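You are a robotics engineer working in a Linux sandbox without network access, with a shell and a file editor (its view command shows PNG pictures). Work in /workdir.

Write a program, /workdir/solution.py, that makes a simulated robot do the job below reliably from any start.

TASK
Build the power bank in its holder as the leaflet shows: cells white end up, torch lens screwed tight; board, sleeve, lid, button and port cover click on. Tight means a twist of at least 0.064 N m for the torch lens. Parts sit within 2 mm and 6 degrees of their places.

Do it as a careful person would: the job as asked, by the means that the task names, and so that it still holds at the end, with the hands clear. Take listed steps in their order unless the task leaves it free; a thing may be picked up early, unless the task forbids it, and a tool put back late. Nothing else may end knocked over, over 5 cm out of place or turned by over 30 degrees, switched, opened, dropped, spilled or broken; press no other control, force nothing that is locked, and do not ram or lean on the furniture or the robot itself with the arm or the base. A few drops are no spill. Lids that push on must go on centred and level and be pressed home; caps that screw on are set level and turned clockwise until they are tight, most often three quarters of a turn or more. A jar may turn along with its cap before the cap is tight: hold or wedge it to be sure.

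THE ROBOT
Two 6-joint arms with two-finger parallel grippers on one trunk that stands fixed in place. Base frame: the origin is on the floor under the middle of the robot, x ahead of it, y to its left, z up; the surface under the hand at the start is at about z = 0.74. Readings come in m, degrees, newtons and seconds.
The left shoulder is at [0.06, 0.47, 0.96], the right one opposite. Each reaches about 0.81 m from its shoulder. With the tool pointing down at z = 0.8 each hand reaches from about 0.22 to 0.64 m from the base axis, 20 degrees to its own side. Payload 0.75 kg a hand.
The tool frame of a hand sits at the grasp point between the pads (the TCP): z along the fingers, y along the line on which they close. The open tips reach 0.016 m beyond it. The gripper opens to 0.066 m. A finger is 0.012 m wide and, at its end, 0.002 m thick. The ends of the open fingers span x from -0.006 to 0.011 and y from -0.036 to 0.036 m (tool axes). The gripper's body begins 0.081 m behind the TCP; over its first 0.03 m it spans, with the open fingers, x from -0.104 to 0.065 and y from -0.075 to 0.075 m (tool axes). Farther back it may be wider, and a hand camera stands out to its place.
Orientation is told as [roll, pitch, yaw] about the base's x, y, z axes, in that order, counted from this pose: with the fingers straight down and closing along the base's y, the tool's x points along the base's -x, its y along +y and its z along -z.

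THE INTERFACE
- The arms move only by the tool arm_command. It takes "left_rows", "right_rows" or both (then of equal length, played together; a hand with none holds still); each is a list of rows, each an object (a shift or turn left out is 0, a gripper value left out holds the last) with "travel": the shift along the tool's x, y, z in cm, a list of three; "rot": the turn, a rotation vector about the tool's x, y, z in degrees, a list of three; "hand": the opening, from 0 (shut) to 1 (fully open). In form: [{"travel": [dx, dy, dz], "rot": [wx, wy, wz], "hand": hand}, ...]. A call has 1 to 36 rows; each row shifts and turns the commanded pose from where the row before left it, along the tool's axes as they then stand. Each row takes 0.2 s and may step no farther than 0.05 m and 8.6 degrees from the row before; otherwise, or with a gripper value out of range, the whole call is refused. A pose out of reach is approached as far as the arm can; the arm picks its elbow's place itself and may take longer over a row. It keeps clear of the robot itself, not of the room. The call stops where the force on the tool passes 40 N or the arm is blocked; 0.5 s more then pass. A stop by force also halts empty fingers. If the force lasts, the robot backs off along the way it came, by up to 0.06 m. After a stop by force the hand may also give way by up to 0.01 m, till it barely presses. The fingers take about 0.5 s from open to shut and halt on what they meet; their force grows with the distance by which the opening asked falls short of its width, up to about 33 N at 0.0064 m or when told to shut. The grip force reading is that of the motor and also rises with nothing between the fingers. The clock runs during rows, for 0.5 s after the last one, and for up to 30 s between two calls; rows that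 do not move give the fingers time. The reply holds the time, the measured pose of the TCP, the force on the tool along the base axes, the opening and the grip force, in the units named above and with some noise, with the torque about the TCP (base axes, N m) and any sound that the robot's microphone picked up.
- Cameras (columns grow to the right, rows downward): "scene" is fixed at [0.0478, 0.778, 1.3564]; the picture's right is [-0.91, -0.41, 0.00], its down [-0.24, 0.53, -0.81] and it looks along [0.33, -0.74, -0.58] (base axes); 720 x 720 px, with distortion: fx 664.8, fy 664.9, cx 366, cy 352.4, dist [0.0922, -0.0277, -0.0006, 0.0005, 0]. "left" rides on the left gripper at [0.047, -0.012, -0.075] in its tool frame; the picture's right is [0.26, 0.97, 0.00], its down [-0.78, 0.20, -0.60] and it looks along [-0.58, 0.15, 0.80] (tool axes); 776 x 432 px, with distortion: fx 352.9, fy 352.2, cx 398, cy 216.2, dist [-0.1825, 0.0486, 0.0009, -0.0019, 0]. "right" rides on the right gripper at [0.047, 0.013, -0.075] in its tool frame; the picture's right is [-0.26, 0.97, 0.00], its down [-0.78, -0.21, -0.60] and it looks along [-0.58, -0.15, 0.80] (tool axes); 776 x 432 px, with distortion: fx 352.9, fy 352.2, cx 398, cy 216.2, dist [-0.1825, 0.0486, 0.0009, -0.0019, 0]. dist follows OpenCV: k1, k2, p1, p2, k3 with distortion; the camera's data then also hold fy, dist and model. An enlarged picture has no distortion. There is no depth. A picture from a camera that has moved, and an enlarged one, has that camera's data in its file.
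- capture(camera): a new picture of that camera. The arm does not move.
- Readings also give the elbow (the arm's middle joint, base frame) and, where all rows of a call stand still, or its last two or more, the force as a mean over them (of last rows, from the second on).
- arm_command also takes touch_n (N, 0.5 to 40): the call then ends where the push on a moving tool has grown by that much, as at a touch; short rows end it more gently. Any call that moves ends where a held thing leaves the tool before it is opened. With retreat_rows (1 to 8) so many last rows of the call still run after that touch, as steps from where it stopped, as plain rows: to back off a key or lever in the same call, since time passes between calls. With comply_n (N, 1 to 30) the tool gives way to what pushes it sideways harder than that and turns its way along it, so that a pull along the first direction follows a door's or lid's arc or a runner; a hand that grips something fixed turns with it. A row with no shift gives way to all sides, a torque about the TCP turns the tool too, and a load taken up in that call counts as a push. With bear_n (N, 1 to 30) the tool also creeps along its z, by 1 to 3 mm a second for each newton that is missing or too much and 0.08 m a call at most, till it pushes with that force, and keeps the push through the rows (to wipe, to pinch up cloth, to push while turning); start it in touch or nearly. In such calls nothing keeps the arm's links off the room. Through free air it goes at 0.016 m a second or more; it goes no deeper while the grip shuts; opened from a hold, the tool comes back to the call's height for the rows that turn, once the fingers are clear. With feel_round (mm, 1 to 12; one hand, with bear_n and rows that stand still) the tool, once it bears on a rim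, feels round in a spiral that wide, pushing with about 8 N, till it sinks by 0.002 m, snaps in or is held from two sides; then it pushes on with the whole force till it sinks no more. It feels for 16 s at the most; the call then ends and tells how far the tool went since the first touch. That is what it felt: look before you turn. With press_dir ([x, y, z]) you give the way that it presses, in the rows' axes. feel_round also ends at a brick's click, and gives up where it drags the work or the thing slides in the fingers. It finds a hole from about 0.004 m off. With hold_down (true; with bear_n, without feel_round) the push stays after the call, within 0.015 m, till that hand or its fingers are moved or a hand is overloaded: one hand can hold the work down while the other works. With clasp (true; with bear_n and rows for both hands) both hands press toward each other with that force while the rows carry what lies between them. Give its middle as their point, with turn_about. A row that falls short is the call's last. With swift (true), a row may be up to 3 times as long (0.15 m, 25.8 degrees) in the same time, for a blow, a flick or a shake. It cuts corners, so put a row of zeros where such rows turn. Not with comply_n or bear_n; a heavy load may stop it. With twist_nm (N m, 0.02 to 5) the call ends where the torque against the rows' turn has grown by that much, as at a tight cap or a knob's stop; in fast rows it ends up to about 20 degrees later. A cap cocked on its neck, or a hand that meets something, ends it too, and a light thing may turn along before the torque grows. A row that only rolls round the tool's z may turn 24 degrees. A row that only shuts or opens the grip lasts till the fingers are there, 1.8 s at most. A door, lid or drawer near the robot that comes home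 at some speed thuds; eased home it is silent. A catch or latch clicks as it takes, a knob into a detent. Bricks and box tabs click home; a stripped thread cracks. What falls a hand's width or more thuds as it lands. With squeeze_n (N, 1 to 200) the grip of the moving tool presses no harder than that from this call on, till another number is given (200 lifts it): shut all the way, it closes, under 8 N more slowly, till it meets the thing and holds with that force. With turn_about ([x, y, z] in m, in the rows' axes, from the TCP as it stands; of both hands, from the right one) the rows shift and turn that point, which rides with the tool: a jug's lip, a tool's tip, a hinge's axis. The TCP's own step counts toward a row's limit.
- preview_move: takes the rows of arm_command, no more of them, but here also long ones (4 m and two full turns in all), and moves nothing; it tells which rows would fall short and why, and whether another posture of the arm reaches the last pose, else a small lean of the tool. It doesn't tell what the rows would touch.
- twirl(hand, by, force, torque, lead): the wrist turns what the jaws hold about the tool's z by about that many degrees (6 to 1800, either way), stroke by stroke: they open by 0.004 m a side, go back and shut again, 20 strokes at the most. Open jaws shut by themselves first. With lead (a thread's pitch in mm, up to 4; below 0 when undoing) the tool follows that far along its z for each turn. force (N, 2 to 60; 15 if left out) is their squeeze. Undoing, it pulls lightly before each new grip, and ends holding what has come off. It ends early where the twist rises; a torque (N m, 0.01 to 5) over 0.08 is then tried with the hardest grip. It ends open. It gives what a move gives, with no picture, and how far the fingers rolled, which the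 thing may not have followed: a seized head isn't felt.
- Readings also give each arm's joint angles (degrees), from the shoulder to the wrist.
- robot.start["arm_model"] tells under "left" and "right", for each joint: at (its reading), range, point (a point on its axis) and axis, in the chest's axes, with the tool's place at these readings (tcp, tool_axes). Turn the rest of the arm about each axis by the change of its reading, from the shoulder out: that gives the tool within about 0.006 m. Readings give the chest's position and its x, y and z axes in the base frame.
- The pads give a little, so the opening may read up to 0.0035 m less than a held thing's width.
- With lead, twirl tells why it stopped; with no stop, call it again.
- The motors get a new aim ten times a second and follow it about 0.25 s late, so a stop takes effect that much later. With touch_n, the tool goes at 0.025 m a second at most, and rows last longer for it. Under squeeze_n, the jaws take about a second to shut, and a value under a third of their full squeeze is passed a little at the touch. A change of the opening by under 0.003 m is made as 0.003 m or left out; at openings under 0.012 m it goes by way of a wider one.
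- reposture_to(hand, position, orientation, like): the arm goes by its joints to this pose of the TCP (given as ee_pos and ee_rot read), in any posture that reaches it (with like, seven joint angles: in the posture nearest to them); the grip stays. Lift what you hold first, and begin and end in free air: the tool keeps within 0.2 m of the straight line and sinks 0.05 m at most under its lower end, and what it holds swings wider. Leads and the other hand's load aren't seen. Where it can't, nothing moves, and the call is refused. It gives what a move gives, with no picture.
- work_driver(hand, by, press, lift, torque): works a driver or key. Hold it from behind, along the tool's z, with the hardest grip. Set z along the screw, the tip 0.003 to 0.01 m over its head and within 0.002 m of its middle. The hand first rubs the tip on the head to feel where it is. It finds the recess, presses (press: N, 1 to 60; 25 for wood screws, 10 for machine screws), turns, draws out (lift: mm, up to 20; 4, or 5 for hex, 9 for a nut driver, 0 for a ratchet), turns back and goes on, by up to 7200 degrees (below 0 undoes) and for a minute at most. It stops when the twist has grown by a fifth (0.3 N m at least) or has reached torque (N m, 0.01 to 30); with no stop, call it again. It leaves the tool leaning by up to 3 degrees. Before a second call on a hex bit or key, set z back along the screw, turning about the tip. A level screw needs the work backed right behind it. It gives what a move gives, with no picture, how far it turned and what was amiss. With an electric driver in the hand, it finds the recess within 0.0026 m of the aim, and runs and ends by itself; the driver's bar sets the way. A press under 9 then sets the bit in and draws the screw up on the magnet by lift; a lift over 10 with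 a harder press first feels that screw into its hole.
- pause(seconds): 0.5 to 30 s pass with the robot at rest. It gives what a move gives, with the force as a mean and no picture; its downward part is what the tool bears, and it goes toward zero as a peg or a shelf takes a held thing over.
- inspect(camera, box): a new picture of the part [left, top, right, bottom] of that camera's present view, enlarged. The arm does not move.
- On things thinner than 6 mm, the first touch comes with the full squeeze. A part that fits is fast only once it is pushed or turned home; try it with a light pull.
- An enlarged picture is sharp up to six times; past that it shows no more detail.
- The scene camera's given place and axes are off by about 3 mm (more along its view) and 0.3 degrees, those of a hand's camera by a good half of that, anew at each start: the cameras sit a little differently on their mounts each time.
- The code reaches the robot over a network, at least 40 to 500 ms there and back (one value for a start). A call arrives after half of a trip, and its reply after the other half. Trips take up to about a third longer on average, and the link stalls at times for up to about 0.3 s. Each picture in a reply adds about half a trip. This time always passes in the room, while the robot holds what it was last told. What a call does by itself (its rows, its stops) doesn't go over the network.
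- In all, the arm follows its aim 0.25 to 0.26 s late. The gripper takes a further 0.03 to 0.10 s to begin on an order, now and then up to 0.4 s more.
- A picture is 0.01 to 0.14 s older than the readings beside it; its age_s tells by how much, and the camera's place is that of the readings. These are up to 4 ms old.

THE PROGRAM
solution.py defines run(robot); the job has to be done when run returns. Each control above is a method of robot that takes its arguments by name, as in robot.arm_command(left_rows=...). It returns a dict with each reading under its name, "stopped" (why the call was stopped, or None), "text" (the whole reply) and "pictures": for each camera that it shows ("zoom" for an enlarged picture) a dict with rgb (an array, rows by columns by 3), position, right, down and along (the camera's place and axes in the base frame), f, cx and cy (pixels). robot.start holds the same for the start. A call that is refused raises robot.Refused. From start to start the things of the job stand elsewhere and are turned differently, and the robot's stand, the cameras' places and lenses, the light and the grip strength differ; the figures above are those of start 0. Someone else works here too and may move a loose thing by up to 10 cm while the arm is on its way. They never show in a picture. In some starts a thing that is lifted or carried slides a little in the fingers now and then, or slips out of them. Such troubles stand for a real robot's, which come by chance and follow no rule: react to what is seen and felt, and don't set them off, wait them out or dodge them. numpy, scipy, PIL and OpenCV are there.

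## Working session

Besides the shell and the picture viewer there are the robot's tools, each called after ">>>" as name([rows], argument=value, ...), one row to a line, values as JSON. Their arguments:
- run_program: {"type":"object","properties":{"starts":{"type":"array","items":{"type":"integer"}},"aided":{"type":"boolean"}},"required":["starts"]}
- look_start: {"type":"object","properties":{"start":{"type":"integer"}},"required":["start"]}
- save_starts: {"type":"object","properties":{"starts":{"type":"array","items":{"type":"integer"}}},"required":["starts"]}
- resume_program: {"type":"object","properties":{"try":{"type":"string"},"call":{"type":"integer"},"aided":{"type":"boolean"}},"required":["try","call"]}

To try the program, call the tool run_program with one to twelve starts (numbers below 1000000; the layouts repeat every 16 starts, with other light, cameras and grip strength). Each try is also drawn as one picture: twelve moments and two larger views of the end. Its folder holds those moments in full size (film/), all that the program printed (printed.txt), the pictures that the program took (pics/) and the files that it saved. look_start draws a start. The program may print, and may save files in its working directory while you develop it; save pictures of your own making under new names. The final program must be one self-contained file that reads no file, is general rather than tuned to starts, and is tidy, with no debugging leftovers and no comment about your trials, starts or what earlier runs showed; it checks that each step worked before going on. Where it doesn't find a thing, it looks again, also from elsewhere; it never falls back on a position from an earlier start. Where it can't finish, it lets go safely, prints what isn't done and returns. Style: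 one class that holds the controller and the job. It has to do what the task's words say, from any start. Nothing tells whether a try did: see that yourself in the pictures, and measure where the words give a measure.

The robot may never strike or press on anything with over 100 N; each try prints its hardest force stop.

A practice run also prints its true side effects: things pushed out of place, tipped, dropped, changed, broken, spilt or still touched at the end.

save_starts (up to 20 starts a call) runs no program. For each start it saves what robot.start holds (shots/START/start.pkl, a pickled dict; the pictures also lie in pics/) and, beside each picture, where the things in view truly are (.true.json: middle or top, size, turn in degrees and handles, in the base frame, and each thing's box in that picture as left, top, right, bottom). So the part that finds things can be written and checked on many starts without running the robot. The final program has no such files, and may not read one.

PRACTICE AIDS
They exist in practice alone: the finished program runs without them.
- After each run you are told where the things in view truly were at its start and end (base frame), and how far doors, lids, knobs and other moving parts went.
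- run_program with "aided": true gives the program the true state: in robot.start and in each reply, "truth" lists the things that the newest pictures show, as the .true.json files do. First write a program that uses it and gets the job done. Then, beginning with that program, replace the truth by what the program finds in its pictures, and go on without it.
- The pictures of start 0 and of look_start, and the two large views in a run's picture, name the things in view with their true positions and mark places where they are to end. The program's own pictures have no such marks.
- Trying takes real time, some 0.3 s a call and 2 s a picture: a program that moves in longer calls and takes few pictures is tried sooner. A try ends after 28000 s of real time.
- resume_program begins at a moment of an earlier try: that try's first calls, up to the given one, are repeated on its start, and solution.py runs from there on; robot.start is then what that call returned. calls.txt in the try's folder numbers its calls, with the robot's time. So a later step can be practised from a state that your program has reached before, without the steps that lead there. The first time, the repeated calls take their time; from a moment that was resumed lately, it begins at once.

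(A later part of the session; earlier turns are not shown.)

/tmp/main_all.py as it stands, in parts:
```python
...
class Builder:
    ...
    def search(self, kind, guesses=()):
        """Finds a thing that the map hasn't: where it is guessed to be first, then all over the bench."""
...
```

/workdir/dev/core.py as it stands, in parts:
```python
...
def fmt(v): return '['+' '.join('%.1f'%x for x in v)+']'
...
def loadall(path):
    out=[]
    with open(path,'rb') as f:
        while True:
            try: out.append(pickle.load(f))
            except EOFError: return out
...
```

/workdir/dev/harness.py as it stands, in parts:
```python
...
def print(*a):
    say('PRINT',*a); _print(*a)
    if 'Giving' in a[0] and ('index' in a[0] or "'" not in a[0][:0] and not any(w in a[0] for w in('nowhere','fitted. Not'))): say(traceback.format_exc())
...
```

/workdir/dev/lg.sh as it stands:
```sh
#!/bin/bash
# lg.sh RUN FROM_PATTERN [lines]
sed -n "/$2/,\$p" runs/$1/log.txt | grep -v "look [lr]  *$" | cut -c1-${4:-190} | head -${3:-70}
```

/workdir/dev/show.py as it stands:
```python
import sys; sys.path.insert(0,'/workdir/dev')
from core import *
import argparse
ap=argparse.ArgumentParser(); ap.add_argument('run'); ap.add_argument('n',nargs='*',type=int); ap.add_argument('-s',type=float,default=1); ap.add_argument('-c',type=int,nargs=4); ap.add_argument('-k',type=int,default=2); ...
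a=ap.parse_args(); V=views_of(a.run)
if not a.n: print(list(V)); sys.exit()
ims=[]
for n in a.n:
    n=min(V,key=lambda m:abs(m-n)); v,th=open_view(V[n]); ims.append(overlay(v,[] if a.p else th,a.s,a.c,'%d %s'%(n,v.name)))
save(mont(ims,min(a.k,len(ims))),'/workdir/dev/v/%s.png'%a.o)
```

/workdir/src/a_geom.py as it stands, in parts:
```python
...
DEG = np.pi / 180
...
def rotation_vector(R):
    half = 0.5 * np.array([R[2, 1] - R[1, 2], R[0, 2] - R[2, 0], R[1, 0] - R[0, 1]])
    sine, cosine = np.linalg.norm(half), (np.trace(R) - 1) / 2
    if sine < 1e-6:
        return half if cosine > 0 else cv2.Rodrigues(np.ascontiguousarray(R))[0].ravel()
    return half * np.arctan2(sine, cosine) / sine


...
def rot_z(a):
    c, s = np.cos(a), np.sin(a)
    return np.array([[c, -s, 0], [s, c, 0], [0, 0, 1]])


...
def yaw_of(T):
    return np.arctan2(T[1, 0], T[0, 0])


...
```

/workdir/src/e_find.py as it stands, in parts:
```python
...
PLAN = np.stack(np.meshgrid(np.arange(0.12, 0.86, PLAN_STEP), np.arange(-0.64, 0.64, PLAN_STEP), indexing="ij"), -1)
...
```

```bash
cd /workdir && dev/lg.sh 031_start87 "^792 1276s PLAN" 85 150; dev/lg.sh 031_start82 "^506 833s PLAN" 75 150
```

```text
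792 1276s PLAN sleeve [405.8 -19.7 740.5 0.1 0.5 60.1] left direct cost 5.0 lean 48 at [15.0 0.0 72.7] cpu 0.5
795 1281s look l deep?:0/0.00/0 sleeve:458/0.87/7 
797 1282s look l deep?:0/0.00/0 sleeve:380/0.85/3 
800 1288s steer 3 [1.8 -0.7 3.1 -0.4 -0.3 0.4] [0.2 -0.1 0.5 -0.1 0.1 0.1]
801 1290s attach sleeve width 50.6 31.8
803 1291s look l deep?:0/0.00/0 sleeve:366/0.95/0 hand[-0.1 0.1 0.1 0.1 -0.0 0.1]
806 1296s look l deep:59/0.88/3 shallow:95/0.98/7 sleeve:384/0.93/0 hand[-0.1 0.2 0.3 0.1 -0.1 0.1]
808 1298s look l deep:72/0.81/18 shallow:113/1.00/2 sleeve:380/0.97/0 hand[-0.1 0.2 0.2 0.1 -0.1 0.1]
    f 809 [-2.6 -5.9 56.5 -0.4 0.5 179.7] F [-4.4 1.4 -0.5]
    f 810 [-3.4 -7.9 46.4 -1.0 0.9 179.5] F [-1.8 0.6 0.2]
    f 811 [-3.4 -6.4 37.3 -0.4 0.9 179.6] F [1.1 -1.3 0.7]
    f 812 [-3.4 -6.0 30.8 -0.3 0.9 179.7] F [-0.7 -0.4 1.2]
    f 813 [-3.1 -4.8 25.1 -0.1 0.9 179.9] F [0.5 -1.5 -0.8]
    f 814 [0.6 -2.1 26.0 -0.3 0.0 180.0] F [-6.3 3.3 -1.5]
815 1306s look l deep?:1/0.00/0 shallow:78/0.60/12 sleeve:286/0.96/2 hand[-0.1 0.2 0.5 -1.3 0.1 0.1]
    f 816 [2.3 -1.5 21.8 -0.3 -0.4 179.9] F [-5.1 2.4 4.0]
    f 817 [2.0 -1.4 21.7 -0.2 -0.4 -179.9] F [-3.4 2.9 4.1]
    f 818 [1.5 -1.5 21.5 -0.3 -0.3 179.9] F [-2.4 1.9 2.0]
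    f 819 [0.3 -3.0 23.7 -0.6 0.1 179.4] F [1.4 0.2 -2.9]
820 1313s look l deep?:2/0.50/0 shallow:77/0.71/51 sleeve:289/0.95/0 board:200/0.78/36 hand[-0.1 0.2 0.4 -1.2 0.4 0.1]
    f 821 [0.8 -1.9 21.3 -0.3 -0.2 179.8] F [-4.0 1.4 3.3]
    f 822 [1.1 -1.6 21.4 -0.2 -0.3 -180.0] F [-4.6 2.2 3.5]
    f 823 [1.0 -1.6 21.3 -0.6 -0.3 179.7] F [-8.1 4.2 4.7]
    f 824 [-0.2 -1.2 22.8 -0.5 -0.0 179.9] F [2.8 -2.2 -2.6]
825 1320s look l deep?:72/0.14/1 shallow:76/0.67/39 sleeve:289/0.93/1 board?:181/0.14/1 hand[-0.1 0.2 0.3 -1.0 0.6 0.1]
    f 826 [0.6 -1.4 21.5 -0.3 -0.3 179.9] F [-5.8 3.3 4.1]
    f 827 [0.5 -1.6 21.3 -0.3 -0.1 179.9] F [-1.9 1.7 4.0]
    f 828 [1.1 -1.6 20.8 -0.7 -0.2 -179.9] F [-8.2 4.9 4.5]
    f 829 [-1.0 -0.8 26.1 -0.3 0.0 179.7] F [4.8 -3.9 -3.4]
830 1327s look l deep?:72/0.12/1 shallow:76/0.64/45 sleeve:290/0.92/0 board?:178/0.13/6 hand[-0.1 0.2 0.3 -1.1 0.7 0.2]
    f 831 [0.3 -2.0 21.1 -0.3 -0.2 179.7] F [-1.0 -0.2 2.6]
    f 832 [1.0 -1.8 21.3 -0.6 -0.1 179.8] F [-7.8 3.3 3.9]
    f 833 [1.2 -1.8 21.3 -0.3 -0.2 179.6] F [-3.3 -0.1 2.4]
    f 834 [0.0 -1.3 26.0 -0.4 -0.2 180.0] F [6.6 -3.6 -2.4]
835 1334s look l deep?:66/0.15/0 shallow:76/0.63/16 sleeve:290/0.91/0 board?:181/0.12/2 hand[-0.1 0.2 0.3 -1.1 0.8 0.2]
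    f 836 [0.5 -2.3 21.0 -0.5 -0.3 -179.9] F [-5.2 2.8 3.9]
    f 837 [0.7 -2.0 21.5 -0.5 -0.1 179.8] F [-5.9 3.5 4.3]
    f 838 [0.9 -2.2 21.1 -0.4 -0.3 -180.0] F [-2.8 0.4 1.3]
    f 839 [-1.4 -1.9 23.9 -0.6 0.1 179.8] F [0.6 -0.6 -2.8]
840 1340s look l deep?:87/0.10/1 shallow:76/0.72/10 sleeve:290/0.93/0 board?:181/0.12/1 hand[-0.1 0.2 0.3 -1.1 0.9 0.2]
    f 841 [1.1 -2.5 20.8 -0.7 -0.2 -180.0] F [-5.4 2.9 3.6]
    f 842 [1.0 -2.1 21.1 -0.4 -0.2 179.8] F [-0.3 -0.1 5.4]
    f 843 [0.5 -2.4 21.1 -0.4 -0.3 -179.9] F [-0.4 -0.8 2.0]
    f 844 [-0.9 -1.9 23.0 -0.5 -0.0 179.9] F [-1.4 -0.2 -3.3]
845 1347s look l deep?:65/0.14/2 shallow:76/0.53/1 sleeve:291/0.93/0 board?:181/0.14/4 hand[-0.1 0.2 0.2 -1.0 1.0 0.2]
    f 846 [0.7 -1.7 21.4 -0.7 -0.3 179.9] F [-4.6 1.7 5.3]
    f 847 [0.5 -1.9 21.4 -0.3 -0.3 -180.0] F [-4.1 0.8 3.2]
    f 848 [0.4 -2.3 21.0 -0.6 -0.3 -179.9] F [-7.3 3.4 4.0]
    f 849 [-0.3 -0.5 26.5 -0.4 0.1 -179.8] F [5.0 -3.2 -3.7]
850 1354s look l deep?:77/0.09/3 shallow?:77/0.49/30 sleeve:292/0.90/0 board?:133/0.16/8 hand[-0.0 0.2 0.2 -1.1 1.2 0.2]
    f 851 [1.8 -1.9 21.2 -0.6 -0.3 179.8] F [-9.0 4.1 4.1]
    f 852 [0.4 -2.5 21.2 -0.6 -0.3 -179.8] F [-6.0 2.5 3.3]
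    f 853 [0.9 -2.2 20.7 -0.7 -0.2 -179.7] F [-8.0 4.9 5.0]
    f 854 [-1.6 -1.9 24.7 -0.5 -0.1 179.9] F [0.5 -1.4 -3.0]
855 1361s look l deep?:66/0.15/0 shallow:76/0.62/12 sleeve:291/0.92/0 board?:181/0.13/11 hand[-0.0 0.2 0.1 -1.2 1.4 0.2]
    f 856 [-0.2 -1.8 21.2 -0.4 -0.3 179.7] F [-7.9 3.7 4.4]
    f 857 [-0.1 -2.1 21.0 -0.3 -0.4 -179.8] F [-3.9 1.9 4.4]
    f 858 [0.5 -1.4 21.6 -0.5 -0.2 179.9] F [-5.6 3.2 4.4]
    f 859 [-0.1 -0.7 24.9 -0.2 -0.0 179.9] F [5.1 -4.3 -2.4]
860 1368s look l deep?:87/0.13/3 shallow:76/0.58/30 sleeve:293/0.91/0 board?:174/0.17/17 hand[0.0 0.2 0.1 -1.1 1.6 0.2]
    f 861 [-0.8 -2.4 20.9 -0.4 -0.1 -179.8] F [-4.6 2.1 4.2]
    f 862 [0.1 -2.0 20.8 -0.5 -0.1 -179.8] F [-8.4 6.1 4.1]
    f 863 [0.6 -1.9 20.8 -0.6 -0.3 179.7] F [-7.9 3.6 5.8]
    f 864 [-0.5 -1.3 24.4 -0.4 -0.1 -180.0] F [5.5 -3.5 -3.2]
865 1375s look l deep?:86/0.13/2 shallow:76/0.53/6 sleeve:293/0.91/0 board?:181/0.13/19 hand[0.0 0.2 0.1 -1.1 1.8 0.2]
    f 866 [0.2 -2.0 21.8 -0.1 -0.4 180.0] F [-1.0 -0.5 1.7]
    f 867 [0.6 -1.8 21.1 -0.6 -0.3 180.0] F [-7.4 4.8 5.1]
    f 868 [0.7 -2.2 21.2 -0.4 -0.6 180.0] F [-5.6 2.1 3.3]
    f 869 [-0.6 -2.0 24.5 -0.6 -0.1 179.9] F [2.7 -1.1 -3.7]
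870 1382s look l deep?:65/0.15/1 shallow:76/0.51/1 sleeve:293/0.93/0 board?:181/0.12/14 hand[0.1 0.2 -0.1 -1.2 2.3 0.3]
    f 871 [1.0 -1.8 22.0 -0.3 -0.5 180.0] F [-1.1 0.1 2.9]
    f 872 [1.6 -1.7 21.1 -0.7 -0.2 179.8] F [-8.1 3.1 4.3]
    f 873 [0.4 -2.1 21.3 -0.2 -0.4 -179.9] F [-2.4 0.2 2.2]
PRINT Trying again: the sleeve doesn't go in.
877 1399s look l deep?:0/0.00/0 shallow?:0/0.00/0 sleeve:373/0.94/17 hand[0.1 0.2 -0.4 -0.4 2.5 0.3]
879 1401s look l deep?:0/0.00/0 sleeve:372/0.86/0 hand[0.1 0.2 -0.4 -0.4 2.5 0.3]
881 1402s look l deep?:0/0.00/0 sleeve:372/0.85/0 hand[0.1 0.2 -0.4 -0.3 2.5 0.3]
    f 882 [0.5 0.2 0.5 0.1 0.1 -0.0] F [-4.2 4.2 7.5]
    f 883 [0.8 1.8 -4.9 0.5 0.0 -0.1] F [-0.1 1.1 1.3]
885 1407s look l deep?:0/0.00/0 sleeve:445/0.87/0 
885 1407s REL sleeve [0.1 -0.2 0.2 -0.0 0.1 -0.0] 
886 1409s ROUND sleeve [406.5 -20.0 740.2 -0.1 0.0 60.0]
892 1426s look r deep:94/0.45/8 red?:42/0.21/0 shallow?:86/0.10/0 lid?:79/0.25/1 
895 1432s look r deep:76/0.36/0 red?:63/0.33/0 shallow?:85/0.14/0 
898 1438s look r deep:78/0.38/0 shallow?:88/0.08/0 cell?:26/0.35/1 
506 833s PLAN sleeve [551.8 -273.7 740.1 0.0 -0.3 92.6] right direct cost 3.0 lean 40 at [0.0 0.0 73.1] cpu 0.3
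509 840s look r sleeve:482/0.81/5 
511 842s look r sleeve:426/0.84/3 
513 846s steer 2 [1.6 0.6 2.6 0.3 -0.2 -0.2] [0.4 0.1 1.2 0.1 -0.3 -0.0]
514 847s attach sleeve width 50.8 31.0
516 848s look r sleeve:410/0.99/4 hand[-0.2 -0.2 -1.1 0.9 0.2 0.1]
519 856s look r deep?:0/0.00/0 shallow:97/0.85/3 sleeve:409/0.99/0 hand[-0.2 -0.3 -1.1 0.9 0.2 0.1]
    f 520 [1.5 -0.1 67.0 0.0 -0.6 -179.7] F [0.7 1.5 0.0]
521 858s look r deep?:0/0.00/0 shallow:126/0.57/0 sleeve:384/0.98/0 hand[-0.2 -0.3 -1.1 0.9 0.1 0.1]
    f 522 [1.2 -0.1 58.7 -0.2 -0.5 -179.9] F [-0.4 -1.3 0.6]
    f 523 [2.9 -0.5 50.0 -0.4 -1.0 -179.7] F [-0.4 -0.1 0.5]
    f 524 [3.7 -1.1 40.6 -0.4 -1.2 -179.7] F [-1.2 -2.0 0.0]
    f 525 [0.6 -0.2 34.5 -0.3 -0.5 -179.9] F [0.8 0.6 -0.1]
    f 526 [1.8 0.7 25.2 -0.1 -0.6 -179.9] F [1.7 1.4 0.7]
    f 527 [-0.3 0.8 27.0 0.0 0.1 -179.8] F [5.2 5.5 -1.5]
528 867s look r deep?:0/0.00/0 shallow?:77/0.01/0 sleeve:249/0.99/0 hand[-0.2 -0.4 -1.0 0.9 0.1 0.1]
    f 529 [-0.1 0.8 20.4 -0.0 0.2 -179.9] F [0.8 0.6 0.0]
    f 530 [0.0 0.8 15.5 0.0 0.2 -179.8] F [0.2 -0.2 0.4]
    f 531 [0.0 1.0 8.8 -0.1 0.1 -179.9] F [0.0 -0.6 -0.1]
    f 532 [-0.7 1.0 10.1 0.3 0.2 179.7] F [1.9 2.4 -4.0]
533 873s look r deep?:0/0.00/0 shallow?:76/0.00/0 sleeve:248/0.98/0 hand[-0.2 -0.4 -1.0 0.9 0.1 0.1]
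    f 534 [-0.8 0.7 5.8 0.3 0.3 179.9] F [-3.6 -3.5 4.5]
    f 535 [0.2 0.9 5.7 0.0 0.4 180.0] F [-2.3 -3.5 5.5]
    f 536 [0.3 0.9 5.7 0.0 0.4 180.0] F [-1.6 -2.7 4.9]
    f 537 [-0.2 2.5 4.8 0.4 0.4 180.0] F [1.4 -0.2 2.2]
    f 538 [0.5 0.6 12.6 0.3 0.2 179.9] F [2.6 2.2 -2.6]
539 882s look r deep?:0/0.00/0 shallow?:76/0.00/0 sleeve:250/0.98/0 hand[-0.2 -0.4 -1.2 0.9 -0.3 0.1]
    f 540 [0.3 0.8 5.9 0.2 0.5 180.0] F [-1.7 -3.6 4.6]
   push 9
    p 541 [0.1 0.2 -0.1] F [5.9 7.4 10.8]
    p 542 [-0.0 0.6 0.0] F [4.0 4.7 1.3]
    f 543 [2.2 0.3 9.5 0.4 -0.0 179.9] F [-2.9 -3.4 -0.6]
544 888s look r deep?:0/0.00/0 shallow?:75/0.27/11 sleeve:249/0.95/0 board:207/0.79/28 hand[-0.4 -0.5 -1.3 0.9 -1.2 0.0]
    f 545 [-0.2 0.5 5.9 0.3 0.3 179.9] F [0.2 -0.3 2.7]
   push 9
    p 546 [0.1 0.3 -0.2] F [3.0 4.3 9.6]
    p 547 [0.0 0.9 0.1] F [3.1 2.2 -1.0]
    f 548 [1.9 0.6 8.7 -0.1 -0.1 179.9] F [-0.3 1.1 -2.9]
549 893s look r deep?:0/0.00/0 shallow?:128/0.55/39 sleeve:247/0.93/0 hand[-0.4 -0.5 -1.5 0.9 -1.9 -0.0]
    f 550 [0.4 0.6 5.9 0.2 0.3 -180.0] F [-3.1 -3.9 4.1]
   push 9
    p 551 [0.1 0.5 -0.4] F [3.6 4.9 9.7]
    p 552 [0.1 1.1 -0.0] F [0.7 1.7 -2.6]
    f 553 [1.7 0.3 6.3 0.2 0.2 -180.0] F [1.6 1.2 -2.1]
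554 899s look r deep?:0/0.00/0 shallow?:128/0.50/29 sleeve:247/0.93/0 hand[-0.5 -0.5 -1.6 0.8 -2.6 -0.0]
    f 555 [-0.5 0.4 5.7 0.3 0.4 179.9] F [0.5 -0.5 3.2]
   push 9
    p 556 [0.2 0.5 -0.2] F [5.2 6.1 9.0]
    p 557 [-0.0 0.7 0.4] F [2.0 2.4 -1.7]
    f 558 [2.3 0.3 7.4 0.4 -0.1 180.0] F [-1.5 -0.7 -1.1]
559 904s look r deep?:0/0.00/0 shallow?:128/0.49/20 sleeve:247/0.90/0 hand[-0.6 -0.6 -1.8 0.8 -3.3 -0.0]
    f 560 [0.3 0.5 5.8 0.3 0.3 -179.8] F [-2.8 -3.2 4.7]
   push 9
    p 561 [0.1 0.3 -0.1] F [4.1 6.2 9.3]
    p 562 [0.2 0.6 -0.1] F [3.2 3.4 0.0]
    f 563 [2.0 0.1 9.5 0.2 -0.2 180.0] F [-1.3 -1.9 -1.2]
564 910s look r deep?:0/0.00/0 shallow:128/0.45/17 sleeve:246/0.89/0 hand[-0.7 -0.6 -2.0 0.9 -4.0 0.0]
    f 565 [0.1 0.5 6.1 0.3 0.4 180.0] F [-2.3 -3.8 5.1]
   push 9
    p 566 [0.3 0.4 -0.3] F [2.8 3.5 10.2]
    p 567 [0.1 0.4 -0.1] F [0.5 1.5 0.8]
    f 568 [1.9 0.4 6.5 0.5 -0.1 -180.0] F [1.4 1.6 -3.2]
569 916s look r deep?:0/0.00/0 shallow:116/0.46/0 sleeve:247/0.89/1 hand[-0.8 -0.6 -2.1 1.1 -4.5 0.0]
    f 570 [0.2 0.7 6.5 0.5 0.2 -180.0] F [-0.1 -0.9 4.8]
   push 9
    p 571 [0.1 0.5 -0.3] F [5.1 5.8 8.4]
    p 572 [-0.0 0.8 -0.3] F [2.2 2.7 -0.1]
    f 573 [2.3 0.6 7.9 0.3 -0.2 179.9] F [-0.6 -1.9 0.0]
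574 921s look r deep?:0/0.00/0 shallow:114/0.47/4 sleeve:246/0.87/0 hand[-0.8 -0.7 -2.3 1.3 -5.1 0.0]
    f 575 [0.1 1.0 6.4 0.5 0.3 179.9] F [-2.2 -2.7 3.7]
    f 576 [1.3 0.7 8.3 0.4 -0.1 179.8] F [1.1 0.3 -2.3]
577 925s look r deep?:0/0.00/0 shallow:117/0.45/0 sleeve:298/0.77/1 hand[-0.8 -0.7 -2.3 1.0 -5.4 0.0]
    f 578 [-0.8 0.4 6.4 0.4 0.4 -180.0] F [0.2 -0.3 3.4]
   push 9
    p 579 [0.2 0.1 -0.4] F [5.3 8.2 7.4]
```

```bash
cd /workdir && python3 dev/k23.py runs/031_start87 805 830 | cut -c1-170; cat src/a_geom.py | sed -n '/def forward/,$p'
```

```text
805 18 aim [575.9 73.2 908.0] read [573.9 75.2 896.2] read-aim q [-0.    0.66  0.58  0.41  0.03 -0.07] model sh 0.33 2.32 q1 56
807 2 aim [575.4 72.0 906.2] read [573.9 75.5 891.2] read-aim q [ 0.11  0.63  1.17  0.41 -0.41  0.18] model sh 0.33 2.31 q1 56
809 6 aim [575.2 73.1 890.5] read [573.3 75.1 880.0] read-aim q [ 0.02  0.56  0.6   0.28 -0.06  0.13] model sh 0.33 2.32 q1 57
810 4 aim [574.8 74.5 879.2] read [572.1 75.5 870.1] read-aim q [-0.05  0.79 -0.07  0.29  0.51 -0.39] model sh 0.33 2.32 q1 58
811 4 aim [575.6 74.6 871.4] read [572.5 75.4 861.2] read-aim q [-0.14  0.71  0.17  0.52  0.24 -0.18] model sh 0.33 2.31 q1 58
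812 4 aim [575.7 74.5 863.5] read [572.7 75.3 854.8] read-aim q [-0.19  0.54  0.14  0.79  0.24 -0.48] model sh 0.33 2.31 q1 59
813 4 aim [575.8 74.3 857.2] read [573.4 75.0 849.1] read-aim q [-0.22  0.43  0.21  0.91 -0.03 -0.52] model sh 0.33 2.31 q1 59
814 2 aim [581.6 71.8 862.9] read [576.4 72.3 849.5] read-aim q [-0.27  0.51  1.08  0.48 -0.19 -0.1 ] model sh 0.33 2.33 q1 61
816 6 aim [580.8 71.4 851.8] read [577.5 70.7 845.5] read-aim q [-0.16  0.42  0.26 -0.03  0.18 -0.21] model sh 0.33 2.33 q1 60
817 6 aim [581.2 72.1 851.6] read [577.4 71.0 845.5] read-aim q [-0.24  0.14  0.79 -0.09 -0.21 -0.13] model sh 0.33 2.32 q1 60
818 6 aim [581.6 72.7 851.6] read [577.5 71.4 845.3] read-aim q [-0.27  0.26  0.53  0.05  0.02 -0.26] model sh 0.33 2.33 q1 60
819 3 aim [586.4 72.0 885.4] read [576.7 72.2 847.6] read-aim q [-0.37  3.08  0.39  0.27  0.45 -0.05] model sh 0.33 2.33 q1 60
821 6 aim [583.2 73.0 851.5] read [578.2 71.6 845.1] read-aim q [-0.32  0.18  0.66  0.15  0.11 -0.2 ] model sh 0.33 2.33 q1 61
822 6 aim [583.2 73.0 851.5] read [578.1 71.4 845.2] read-aim q [-0.35 -0.08  1.18 -0.03 -0.33  0.02] model sh 0.33 2.33 q1 60
823 6 aim [584.3 73.1 851.3] read [578.9 71.6 845.0] read-aim q [-0.3   0.29  0.46  0.04  0.41 -0.35] model sh 0.33 2.33 q1 61
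824 3 aim [587.2 71.9 882.3] read [579.2 72.4 846.7] read-aim q [-0.28  2.86  0.5   0.09  0.08  0.01] model sh 0.33 2.33 q1 61
826 6 aim [584.6 74.1 851.3] read [578.8 71.9 845.3] read-aim q [-0.41 -0.04  1.08 -0.06 -0.12  0.05] model sh 0.33 2.33 q1 61
827 6 aim [584.9 73.3 851.3] read [578.8 71.8 845.2] read-aim q [-0.38 -0.13  1.18  0.14 -0.03 -0.06] model sh 0.33 2.33 q1 61
828 6 aim [586.0 74.1 851.3] read [579.2 71.2 844.7] read-aim q [-0.53  0.01  0.99  0.16  0.   -0.58] model sh 0.33 2.33 q1 61
829 3 aim [588.2 74.0 882.3] read [579.7 73.1 850.0] read-aim q [-0.44  2.52  0.53  0.26  0.06 -0.02] model sh 0.33 2.33 q1 61
def forward(shoulder, q):
    """The tool's pose, and the axis of each joint with a point on it."""
    R1 = rot_z(q[0])
    R2 = R1 @ rot_y(q[1])
    R3 = R2 @ rot_y(q[2])
    R4 = R3 @ rot_z(q[3])
    R5 = R4 @ rot_y(q[4])
    elbow = shoulder + R2 @ UPPER_ARM
    wrist = elbow + FOREARM * R3[:, 2]
    axes = np.array([UP, R1[:, 1], R1[:, 1], R3[:, 2], R4[:, 1], R5[:, 2]])
    points = np.array([shoulder, shoulder, elbow, wrist, wrist, wrist])
    return pose(R5 @ rot_z(q[5]), wrist + WRIST * R5[:, 2]), axes, points


def jacobian(shoulder, q, at=None):
    """How a point that rides with the tool (the TCP if none is given) shifts and turns with each joint."""
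    T, axes, points = forward(shoulder, q)
    return np.vstack([np.cross(axes, (T[:3, 3] if at is None else at) - points).T, axes.T])


def spare_reach(shoulder, wrist):
    """How much farther out the wrist could go at its height before the elbow is straight or the shoulder at its stop."""
    w = wrist - shoulder
    out, _, up = rot_y(JOINT_HIGH[1] - 0.7 * DEG) @ UPPER_ARM
    straight = np.sqrt(np.maximum(LONGEST ** 2 - w[..., 2] ** 2, 0.01))
    stopped = out + np.sqrt(np.maximum(FOREARM ** 2 - np.minimum(w[..., 2] - up, 0) ** 2, 0))
    return np.minimum(straight, stopped) - np.hypot(w[..., 0], w[..., 1])


def wrist_of(T):
    return T[..., :3, 3] - WRIST * T[..., :3, 2]


def drawn_in(shoulder, T, spare=0.0):
    """T shifted level toward the shoulder till so much reach is to spare."""
    return shifted(T, unit((wrist_of(T) - shoulder) * (1, 1, 0)) * min(spare_reach(shoulder, wrist_of(T)) - spare, 0))


def joints_for(shoulder, T):
    """The elbow-up joint angles for a tool pose; for one out of reach, those of the stretched arm."""
    w = wrist_of(T) - shoulder
    upper, offset = np.linalg.norm(UPPER_ARM), np.arctan2(UPPER_ARM[0], UPPER_ARM[2])
    bend = np.arccos(np.clip((w @ w - upper ** 2 - FOREARM ** 2) / (2 * upper * FOREARM), -1, 1))
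    lean = np.arctan2(np.hypot(w[0], w[1]), w[2]) - np.arctan2(FOREARM * np.sin(bend), upper + FOREARM * np.cos(bend))
    waist = np.arctan2(w[1], w[0])
    R = (rot_z(waist) @ rot_y(lean + bend)).T @ T[:3, :3]
    return np.array([waist, lean - offset, bend + offset, np.arctan2(R[1, 2], R[0, 2]),
                     np.arccos(np.clip(R[2, 2], -1, 1)), np.arctan2(R[2, 1], -R[2, 0])])


def read_pose(reply, hand):
    roll, pitch, yaw = np.array(reply[hand + "_ee_rot"]) * DEG
    return pose(rot_z(yaw) @ rot_y(pitch) @ rot_x(roll) @ DOWN, reply[hand + "_ee_pos"])


def read_angles(T):
    """A tool's orientation as the robot tells it."""
    R = T[:3, :3] @ DOWN
    return (np.array([np.arctan2(R[2, 1], R[2, 2]), -np.arcsin(R[2, 0]), yaw_of(R)]) / DEG).tolist()


def camera_pose(picture):
    return pose(orthonormal(np.array([picture["right"], picture["down"], picture["along"]], float).T), picture["position"])
```

```bash
cd /workdir && python3 dev/show.py runs/031_start87 806 808 815 820 830 870 -k 3 -s 0.8
```

```text
(no output)
```

View /workdir/dev/v/a.png

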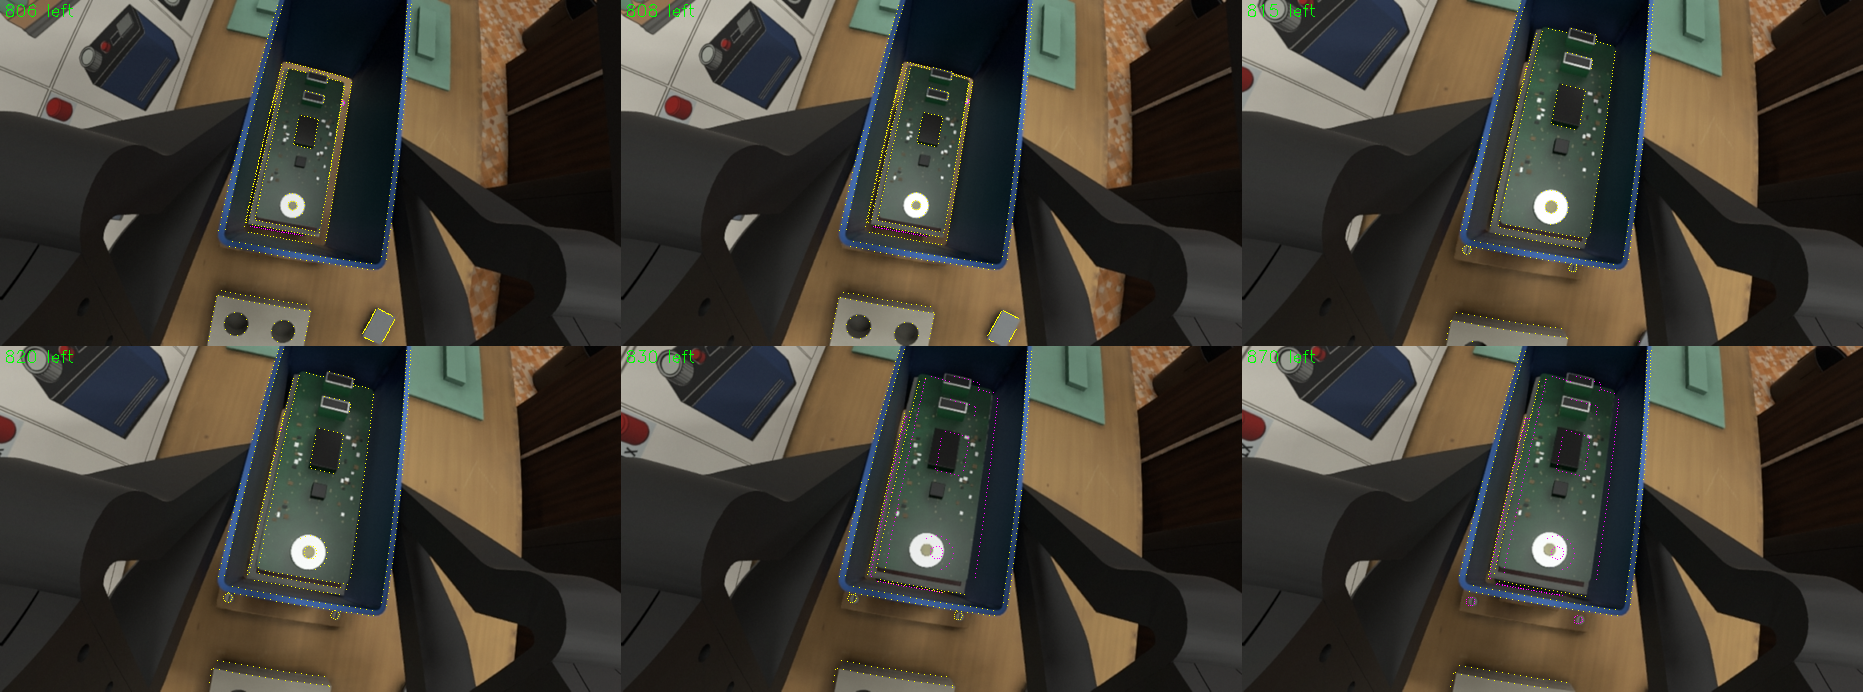

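```bash
cd /workdir && cat > dev/k26.py <<'E'
import sys; sys.path.insert(0,'/workdir/dev')
from core import *
V=loadall(sys.argv[1]+'/views.pkl'); kinds=sys.argv[4:]
for n,h,cam,w,m,things in V:
    if int(sys.argv[2])<=n<=int(sys.argv[3]):
        print(n,h[0],' '.join('%s%s%s'%(k,'' if g else '?',fmt(np.r_[T[:3,3]*1000,rotation_vector(T[:3,:3]@rot_z(-yaw_of(T)))[:2]/DEG])) for k,T,g,held in things if k in kinds))
E
python3 dev/k26.py runs/031_start87 640 835 holder deep shallow board | awk 'NR%3==0 || $1>790'
```

```text
652 r deep[585.8 51.0 750.1 0.0 0.3] holder[586.4 50.1 740.0 -0.0 0.0] shallow[585.5 51.2 807.1 0.1 0.2] board[640.5 -139.6 746.5 0.0 -1.0]
661 r deep[585.8 51.0 750.1 0.0 0.3] holder?[586.4 50.1 740.0 -0.0 0.0] shallow[585.6 51.2 807.1 0.1 0.1] board[640.5 -139.6 746.5 0.1 -0.9]
668 r deep?[585.8 51.0 750.1 0.1 0.4] holder[586.4 50.1 740.0 -0.0 0.0] shallow?[585.6 51.2 807.1 0.1 0.1] board?[640.5 -139.5 746.5 0.1 -0.9]
681 l deep?[585.8 51.2 750.1 0.0 0.3] holder?[586.4 50.3 740.0 -0.0 0.0] shallow?[585.5 51.3 807.1 0.1 0.2] board?[640.5 -139.4 746.5 0.1 -0.9]
690 l deep?[585.8 51.2 750.1 0.0 0.3] holder?[586.4 50.3 740.0 -0.0 0.0] shallow?[585.5 51.3 807.1 0.1 0.2] board?[640.5 -139.3 746.5 0.1 -0.9]
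701 l deep?[585.8 51.2 750.1 0.0 0.3] holder?[586.4 50.3 740.0 -0.0 0.0] shallow[585.4 51.3 807.2 0.1 0.0] board[641.4 -139.5 746.4 0.0 0.0]
712 r deep?[585.8 51.1 750.1 0.0 0.3] holder?[586.4 50.3 740.0 -0.0 0.0] shallow?[585.4 51.3 807.2 0.1 0.0] board[641.2 -139.7 746.3 -0.0 -0.1]
724 r deep?[585.8 51.1 750.1 0.0 0.3] holder?[586.4 50.3 740.0 -0.0 0.0] shallow?[585.4 51.3 807.2 0.1 0.0] board[408.0 -38.7 755.6 0.5 -0.0]
737 l deep?[585.7 51.5 750.1 0.0 0.3] holder[586.3 50.7 740.0 -0.0 0.0] shallow[585.3 51.7 807.1 0.0 0.0] board[406.9 -41.8 740.0 -0.2 -0.0]
744 l deep?[585.7 51.5 750.1 0.0 0.3] holder?[586.2 50.7 740.0 -0.0 0.0] shallow?[585.3 51.7 807.1 0.0 0.0] board[407.1 -41.8 740.2 -0.1 0.0]
754 l deep?[585.7 51.5 750.1 0.0 0.3] holder[586.2 50.7 740.0 -0.0 0.0] shallow[585.3 51.8 807.1 0.0 0.0] board[585.1 53.3 830.2 0.1 0.1]
771 r deep?[585.7 51.5 750.1 0.0 0.3] holder?[586.3 50.7 740.0 -0.0 0.0] shallow?[585.4 51.9 807.1 0.1 0.1] board?[584.7 52.0 821.4 -0.1 0.3]
780 r deep[585.7 51.4 750.0 0.0 0.3] holder?[586.2 50.6 740.0 -0.0 0.0] shallow?[585.4 51.9 807.1 0.1 0.1] board[584.8 52.0 821.8 0.1 0.2]
792 l deep?[585.9 51.3 750.1 -0.0 0.4] holder[586.3 50.6 740.0 -0.0 0.0] shallow[585.5 51.8 807.1 0.1 0.1] board[584.9 52.0 821.8 0.1 0.1]
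795 l deep?[585.8 51.3 750.1 -0.0 0.4] holder?[586.3 50.6 740.0 -0.0 0.0] shallow?[585.4 51.8 807.1 0.1 0.1] board?[584.8 52.0 821.9 0.1 0.1]
797 l deep?[585.8 51.3 750.1 -0.0 0.4] holder?[586.3 50.6 740.0 -0.0 0.0] shallow?[585.4 51.8 807.1 0.1 0.1] board?[584.8 52.0 821.9 0.1 0.1]
803 l deep?[585.8 51.3 750.1 -0.0 0.4] holder?[586.3 50.6 740.0 -0.0 0.0] shallow?[585.4 51.8 807.1 0.1 0.1] board?[584.8 52.0 821.9 0.1 0.1]
806 l deep[588.9 51.3 750.2 -0.0 1.6] holder?[586.3 50.6 740.0 -0.0 0.0] shallow[585.5 52.0 807.0 0.1 0.1] board[584.9 52.1 821.9 0.1 0.1]
808 l deep[589.7 51.5 750.8 -0.0 1.6] holder?[586.3 50.6 740.0 -0.0 0.0] shallow[585.5 52.1 807.0 0.1 0.1] board[584.9 52.1 821.9 0.1 0.1]
815 l deep?[589.7 51.5 750.8 -0.0 1.6] holder[586.3 50.6 740.0 -0.0 0.0] shallow[585.6 52.1 807.0 0.1 0.1] board[584.9 52.1 821.9 0.1 0.1]
820 l deep?[589.8 51.4 750.8 -0.0 1.7] holder[586.3 50.6 740.0 -0.0 0.0] shallow[585.7 52.1 807.1 0.1 0.1] board[585.1 52.1 821.8 0.1 0.2]
825 l deep?[589.9 51.4 750.8 -0.0 1.7] holder[586.3 50.6 740.0 -0.0 0.0] shallow[585.8 52.0 807.1 0.1 0.2] board?[585.1 52.1 821.8 0.1 0.2]
830 l deep?[590.0 51.4 750.8 -0.0 1.7] holder[586.2 50.6 740.0 0.0 0.0] shallow[585.9 52.0 807.2 0.1 0.3] board?[585.1 52.1 821.8 0.1 0.2]
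835 l deep?[590.0 51.4 750.8 -0.0 1.7] holder?[586.2 50.6 740.0 0.0 0.0] shallow[586.0 52.0 807.2 0.1 0.3] board?[585.2 52.1 821.8 0.1 0.2]
```

```bash
cd /workdir && cat > dev/k27.py <<'E'
import sys,re,numpy as np,collections
R=collections.defaultdict(list)
for d in sys.argv[1:]:
    plan=None; f=0; pushes=0; t0=0
    for l in open(d+'/log.txt'):
        m=re.search(r'(\d+)s PLAN (\w+) .*\] (left|right) (\w+).*lean (\S+)',l)
        if m: plan=m.groups(); f=pushes=0
        if l.startswith('    f'): f+=1
        if l.startswith('   push'): pushes+=1
        m=re.search(r'(\d+)s REL (\w+) \[(.*)\] ?(\w*)',l)
        if m and plan and plan[3]=='direct':
            v=np.array(m.group(3).split(),float)
            R[m.group(2)].append('%s %s%s f%d p%d %ds (%.1f %.1f %.1f)%s'%(d[-2:],plan[2][0],plan[4],f,pushes,int(m.group(1))-int(plan[0]),*v[:3],m.group(4)[:1])); plan=None
        if 'Trying again' in l and plan: R[plan[1]].append('%s %s%s f%d FAIL %s'%(d[-2:],plan[2][0],plan[4],f,l[20:].strip()[-14:])); plan=None
for k,v in R.items():
    if k=='cell': print(k,' '.join(x.split()[1]+':'+x.split()[2]+('F' if 'FAIL' in x else '') for x in v))
    else: print(k,' | '.join(v))
E
python3 dev/k27.py runs/031_*; python3 dev/k26.py runs/031_start82 496 560 holder deep shallow tray| head -12
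```

```text
blue 80 l-8 f1 p0 35s (-0.6 0.0 -1.2) | 81 l16 f1 p0 29s (0.1 -4.1 1.9) | 82 l-8 f1 p0 40s (-0.3 0.6 -1.1) | 83 l-24 f1 p0 51s (0.1 -0.2 -0.9) | 84 r32 f1 p0 55s (0.3 -0.6 -1.1) | 85 l-8 f1 p0 28s (-0.2 -0.2 -1.0) | 86 l-16 f1 p0 33s (-0.6 0.2 1.1) | 87 l24 f0 p0 70s (0.2 -0.9 -0.9) | 88 r-8 f2 p0 44s (0.4 0.6 -0.9) | 89 l-8 f1 p0 39s (0.0 0.3 -1.2) | 90 l32 f2 p0 40s (-0.2 -0.6 -0.7) | 91 l24 f1 p0 42s (0.7 -1.2 -0.6)
deep 80 l0 f3 p0 35s (-0.5 0.1 -0.2) | 81 l16 f3 p0 37s (-0.7 -0.8 -0.2) | 82 l8 f3 p0 30s (-0.8 0.0 -0.2) | 83 l-8 f3 p0 39s (-0.6 -0.5 0.0) | 84 l-32 f3 p0 36s (-0.3 -0.6 -1.8) | 85 l0 f7 p0 36s (-0.0 -1.3 -2.2) | 86 l0 f3 p0 37s (-0.8 -0.2 -1.0) | 87 l24 f3 p0 47s (-0.3 -0.8 -0.3) | 88 r-8 f42 FAIL doesn't go in. | 88 r8 f7 p0 44s (0.8 -0.9 0.1) | 89 l0 f3 p0 35s (-0.6 -0.2 -0.1) | 90 l16 f3 p0 35s (-0.4 0.1 0.2) | 91 l16 f4 p0 34s (-0.9 -0.9 0.3)
cell l-8:f3 l-8:f4 l0:f3 l0:f3 l0:f4 l-8:f3 l0:f3 l0:f0F l8:f3F l-16:f0F l-8:f0F l8:f0F l0:f3 l-16:f3 l-16:f0F l8:f3 l-16:f3 l-8:f3 l8:f0F l-8:f3 l-16:f3 l-8:f18 l-8:f3 l0:f3 l0:f3 l0:f3 l0:f3 l8:f3 l8:f3 l8:f3 l0:f3 l0:f0F l-16:f0F l8:f3 l0:f4 l0:f4 l0:f3 l-16:f4 l-16:f3 l-8:f4 l-8:f3 l0:f3 l-16:f4 l-8:f7 l-8:f4 l-8:f3 l0:f3 l-40:f3 l-32:f5 l-32:f3 l-24:f4 l-24:f3 l-32:f4 l-24:f3 l-24:f4 l-24:f4 l-16:f4 l-16:f3 l-8:f3 l8:f3 l0:f3 l-8:f3 l-8:f3 l-8:f7 l0:f4 l0:f4 l0:f3 l-8:f3 l-8:f3 l-8:f3 l0:f3 l0:f3 l-8:f3 l-8:f4 l0:f3 l0:f3 l0:f3 l48:f0F l-40:f4 l-32:f3 l-32:f5 l-32:f4 l-24:f3 l-32:f3 l-32:f29 l-32:f0F l-24:f3 l-24:f4 l-24:f3 r-24:f5 l-32:f3 r-24:f3 l-24:f9 l-24:f3 l48:f4 l-32:f45F r8:f3 l-24:f3 l-24:f4 l-24:f6 l-16:f3 l-8:f3 l0:f3 l0:f3 l0:f3 l-8:f4 l0:f0F l-8:f3 l0:f0F l-8:f3 l0:f0F l-16:f0F l-8:f0F l-24:f0F l8:f0F l-32:f0F l8:f0F l-32:f3 l-24:f3 l-24:f9 l-24:f3 l-16:f4 l-24:f4 l-24:f3 l-16:f9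 l-16:f3 l-16:f19 l-24:f3 l-24:f3 l-16:f3 l-16:f3 l-16:f12 l-16:f3 l-16:f4 l-16:f3 l-8:f3 l-8:f3
shallow 81 l16 f0 FAIL d the shallow. | 81 l-8 f3 p0 32s (-0.2 -0.6 -0.6) | 82 r32 f5 p0 43s (0.3 -0.3 -0.4) | 83 r32 f3 p0 34s (-0.2 0.6 -0.6) | 84 r32 f3 p0 35s (-0.1 0.4 -0.4) | 85 r-24 f0 FAIL  it should be. | 85 l32 f3 p0 41s (0.2 0.4 -1.1) | 86 r40 f4 p0 36s (0.3 -0.4 -0.5) | 87 l40 f3 p0 27s (-0.2 -0.6 -0.2) | 88 r16 f14 p0 61s (0.7 -0.5 -0.4) | 90 l-32 f3 p0 36s (0.3 -0.7 -0.5) | 91 l24 f3 p0 39s (0.2 0.8 -0.9)
red 81 r-8 f0 FAIL t the fingers. | 81 l8 f2 p0 29s (-0.5 0.1 0.7) | 82 l-24 f3 p0 29s (-0.5 -0.4 -0.1) | 83 r40 f2 p0 29s (0.4 0.5 0.8) | 84 r32 f2 p0 28s (0.1 -0.6 0.8) | 85 l32 f2 p0 30s (0.5 0.5 0.6) | 86 l-32 f3 p0 28s (0.3 0.8 0.1) | 87 l40 f4 p0 30s (-0.4 -0.2 0.3) | 88 r-8 f2 p0 32s (0.3 -0.5 0.1) | 90 l24 f4 p0 49s (0.6 -0.5 0.4) | 91 l16 f6 p0 34s (0.5 0.4 1.2)
board 81 l16 f2 p1 32s (-0.0 -0.7 0.1)s | 82 l-48 f2 p1 47s (-0.4 -0.3 1.3) | 83 r24 f5 p1 65s (3.2 -0.2 2.5) | 83 l-16 f5 p1 50s (-0.5 -0.6 -0.3)s | 84 r32 f3 p1 40s (1.2 -0.0 -0.2)s | 85 l8 f2 p1 36s (-0.9 -0.7 -0.3)s | 86 r40 f4 p1 33s (-0.8 -0.4 0.2)s | 87 l40 f3 p1 33s (0.0 -0.4 -0.6)s | 88 r-8 f7 p1 44s (0.9 -0.1 1.0)s | 90 l32 f7 p1 51s (-0.2 -0.4 0.1)s | 91 l-40 f3 p1 40s (-0.2 -0.7 1.2)
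sleeve 81 r-8 f0 FAIL t the fingers. | 82 r40 f71 FAIL doesn't go on. | 82 r40 f0 FAIL  it should be. | 82 r-32 f45 FAIL doesn't go in. | 82 r32 f16 p2 66s (1.8 0.1 0.6)s | 83 r40 f11 p1 42s (1.2 0.4 -0.4)s | 84 r40 f14 p2 49s (1.3 0.4 -0.1)s | 85 l8 f13 p2 50s (-0.1 -0.5 -0.5)s | 86 l-8 f18 p1 60s (0.8 0.2 0.0)s | 87 l48 f53 FAIL doesn't go in. | 87 l48 f53 FAIL doesn't go in. | 87 l-48 f56 FAIL doesn't go in. | 87 l-48 f55 FAIL doesn't go on. | 87 l48 f54 FAIL doesn't go in. | 88 r16 f0 FAIL t the fingers. | 88 r-16 f12 p1 48s (0.2 -0.4 0.2)s | 90 l32 f32 p2 113s (1.0 -2.5 0.0)s | 91 l32 f16 p1 63s (0.0 -0.1 -0.3)s
lid 82 r32 f7 p1 51s (0.8 -0.3 0.3)s | 83 r32 f2 p1 42s (0.2 0.2 -0.3)s | 84 r32 f20 p11 96s (-0.0 0.9 0.8) | 85 l8 f3 p1 32s (0.2 -0.3 0.6)s | 86 r32 f9 p2 59s (0.0 -0.7 1.1) | 88 r16 f4 p1 37s (0.3 0.3 -0.2)s | 90 l40 f6 p1 64s (-0.3 0.1 -0.3)s | 91 l24 f3 p2 38s (-0.1 -0.0 -0.0)s
lens 82 l0 f2 p1 31s (1.0 -0.3 3.6) | 83 l0 f3 p1 31s (-0.9 0.1 2.8) | 84 l24 f3 p2 40s (0.1 -0.0 3.2) | 85 l0 f3 p1 32s (0.1 -0.2 3.5) | 86 l0 f3 p1 37s (-0.7 -0.3 3.1) | 88 l24 f6 p2 47s (0.0 0.2 3.9) | 90 l-16 f5 p1 40s (1.3 -0.2 0.1) | 91 l-8 f4 p1 34s (-0.0 -0.1 3.2)
cover 82 l32 f29 p19 188s (-0.2 0.2 3.3) | 83 l16 f5 p3 51s (0.1 0.1 2.5)s | 84 l48 f21 p4 104s (0.1 -0.1 1.6) | 85 l16 f3 p2 44s (-0.8 0.1 2.2)s | 86 l-8 f3 p1 38s (0.2 -1.1 2.4)s | 88 r0 f3 p2 40s (0.4 0.1 0.8)s | 90 l32 f27 p17 203s (-0.0 -0.0 3.1) | 91 l24 f21 p20 192s (-0.1 -0.2 3.2)
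button 82 l0 f3 p1 31s (-0.9 -0.1 1.0)s | 83 l-8 f3 p0 33s (-1.3 0.5 0.0)s | 84 l32 f7 p1 50s (-0.2 0.1 1.6)s | 85 l0 f3 p1 33s (-0.8 -0.5 2.0)s | 86 l0 f3 p1 34s (-0.8 -0.0 1.3)s | 88 r-16 f2 p0 30s (0.3 0.3 0.9)s | 90 l24 f23 FAIL doesn't go on. | 90 l-24 f4 p1 55s (-0.6 -0.2 0.6)s | 91 l16 f4 p1 37s (0.1 0.4 2.2)s
500 l deep[425.8 96.3 750.1 0.0 -0.6] holder[427.7 95.7 740.0 0.0 0.1] shallow[426.6 96.6 806.9 0.5 0.1] tray?[427.5 95.5 740.1 0.1 0.2]
506 r deep?[425.8 96.3 750.1 0.0 -0.6] holder[427.7 95.7 740.0 0.0 0.1] shallow[426.4 96.5 807.1 0.3 0.0] tray?[427.5 95.5 740.1 0.1 0.2]
509 r deep?[425.7 96.3 750.1 0.0 -0.6] holder?[427.7 95.6 740.0 0.0 0.1] shallow?[426.4 96.4 807.1 0.3 0.0] tray?[427.4 95.4 740.1 0.1 0.2]
511 r deep?[425.7 96.2 750.1 0.0 -0.6] holder?[427.6 95.6 740.0 0.0 0.1] shallow?[426.3 96.4 807.1 0.3 0.0] tray?[427.4 95.4 740.1 0.1 0.2]
516 r deep?[425.7 96.2 750.1 0.0 -0.6] holder?[427.6 95.6 740.0 0.0 0.1] shallow?[426.3 96.4 807.1 0.3 0.0] tray?[427.4 95.4 740.1 0.1 0.2]
519 r deep?[425.7 96.2 750.1 0.0 -0.6] holder[427.6 95.6 740.0 0.0 0.1] shallow[426.4 96.3 806.8 0.0 0.0] tray?[427.4 95.4 740.1 0.1 0.2]
521 r deep?[425.7 96.2 750.1 0.0 -0.6] holder[427.6 95.6 740.0 0.0 0.1] shallow[426.4 96.3 806.7 -0.0 0.0] tray?[427.4 95.4 740.1 0.1 0.2]
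528 r deep?[425.7 96.2 750.1 0.0 -0.6] holder?[427.6 95.6 740.0 0.0 0.1] shallow?[426.4 96.3 806.7 -0.0 0.0] tray?[427.4 95.4 740.1 0.1 0.2]
533 r deep?[425.7 96.2 750.1 0.0 -0.6] holder[427.6 95.6 740.0 0.0 0.1] shallow?[426.4 96.3 806.7 -0.1 -0.0] tray?[427.4 95.4 740.1 0.1 0.2]
539 r deep?[425.7 96.2 750.1 0.0 -0.6] holder[427.6 95.6 740.0 0.0 0.1] shallow?[426.4 96.3 806.7 -0.1 -0.0] tray?[427.4 95.4 740.1 0.1 0.2]
544 r deep?[425.7 96.1 750.1 0.0 -0.6] holder[427.6 95.6 740.0 0.0 0.1] shallow?[426.4 96.2 806.7 -0.1 -0.0] tray?[427.4 95.4 740.1 0.1 0.2]
549 r deep?[425.7 96.1 750.1 0.0 -0.6] holder[427.6 95.5 740.0 0.0 0.1] shallow?[426.4 96.2 806.7 -0.1 0.0] tray?[427.4 95.4 740.1 0.1 0.2]
```

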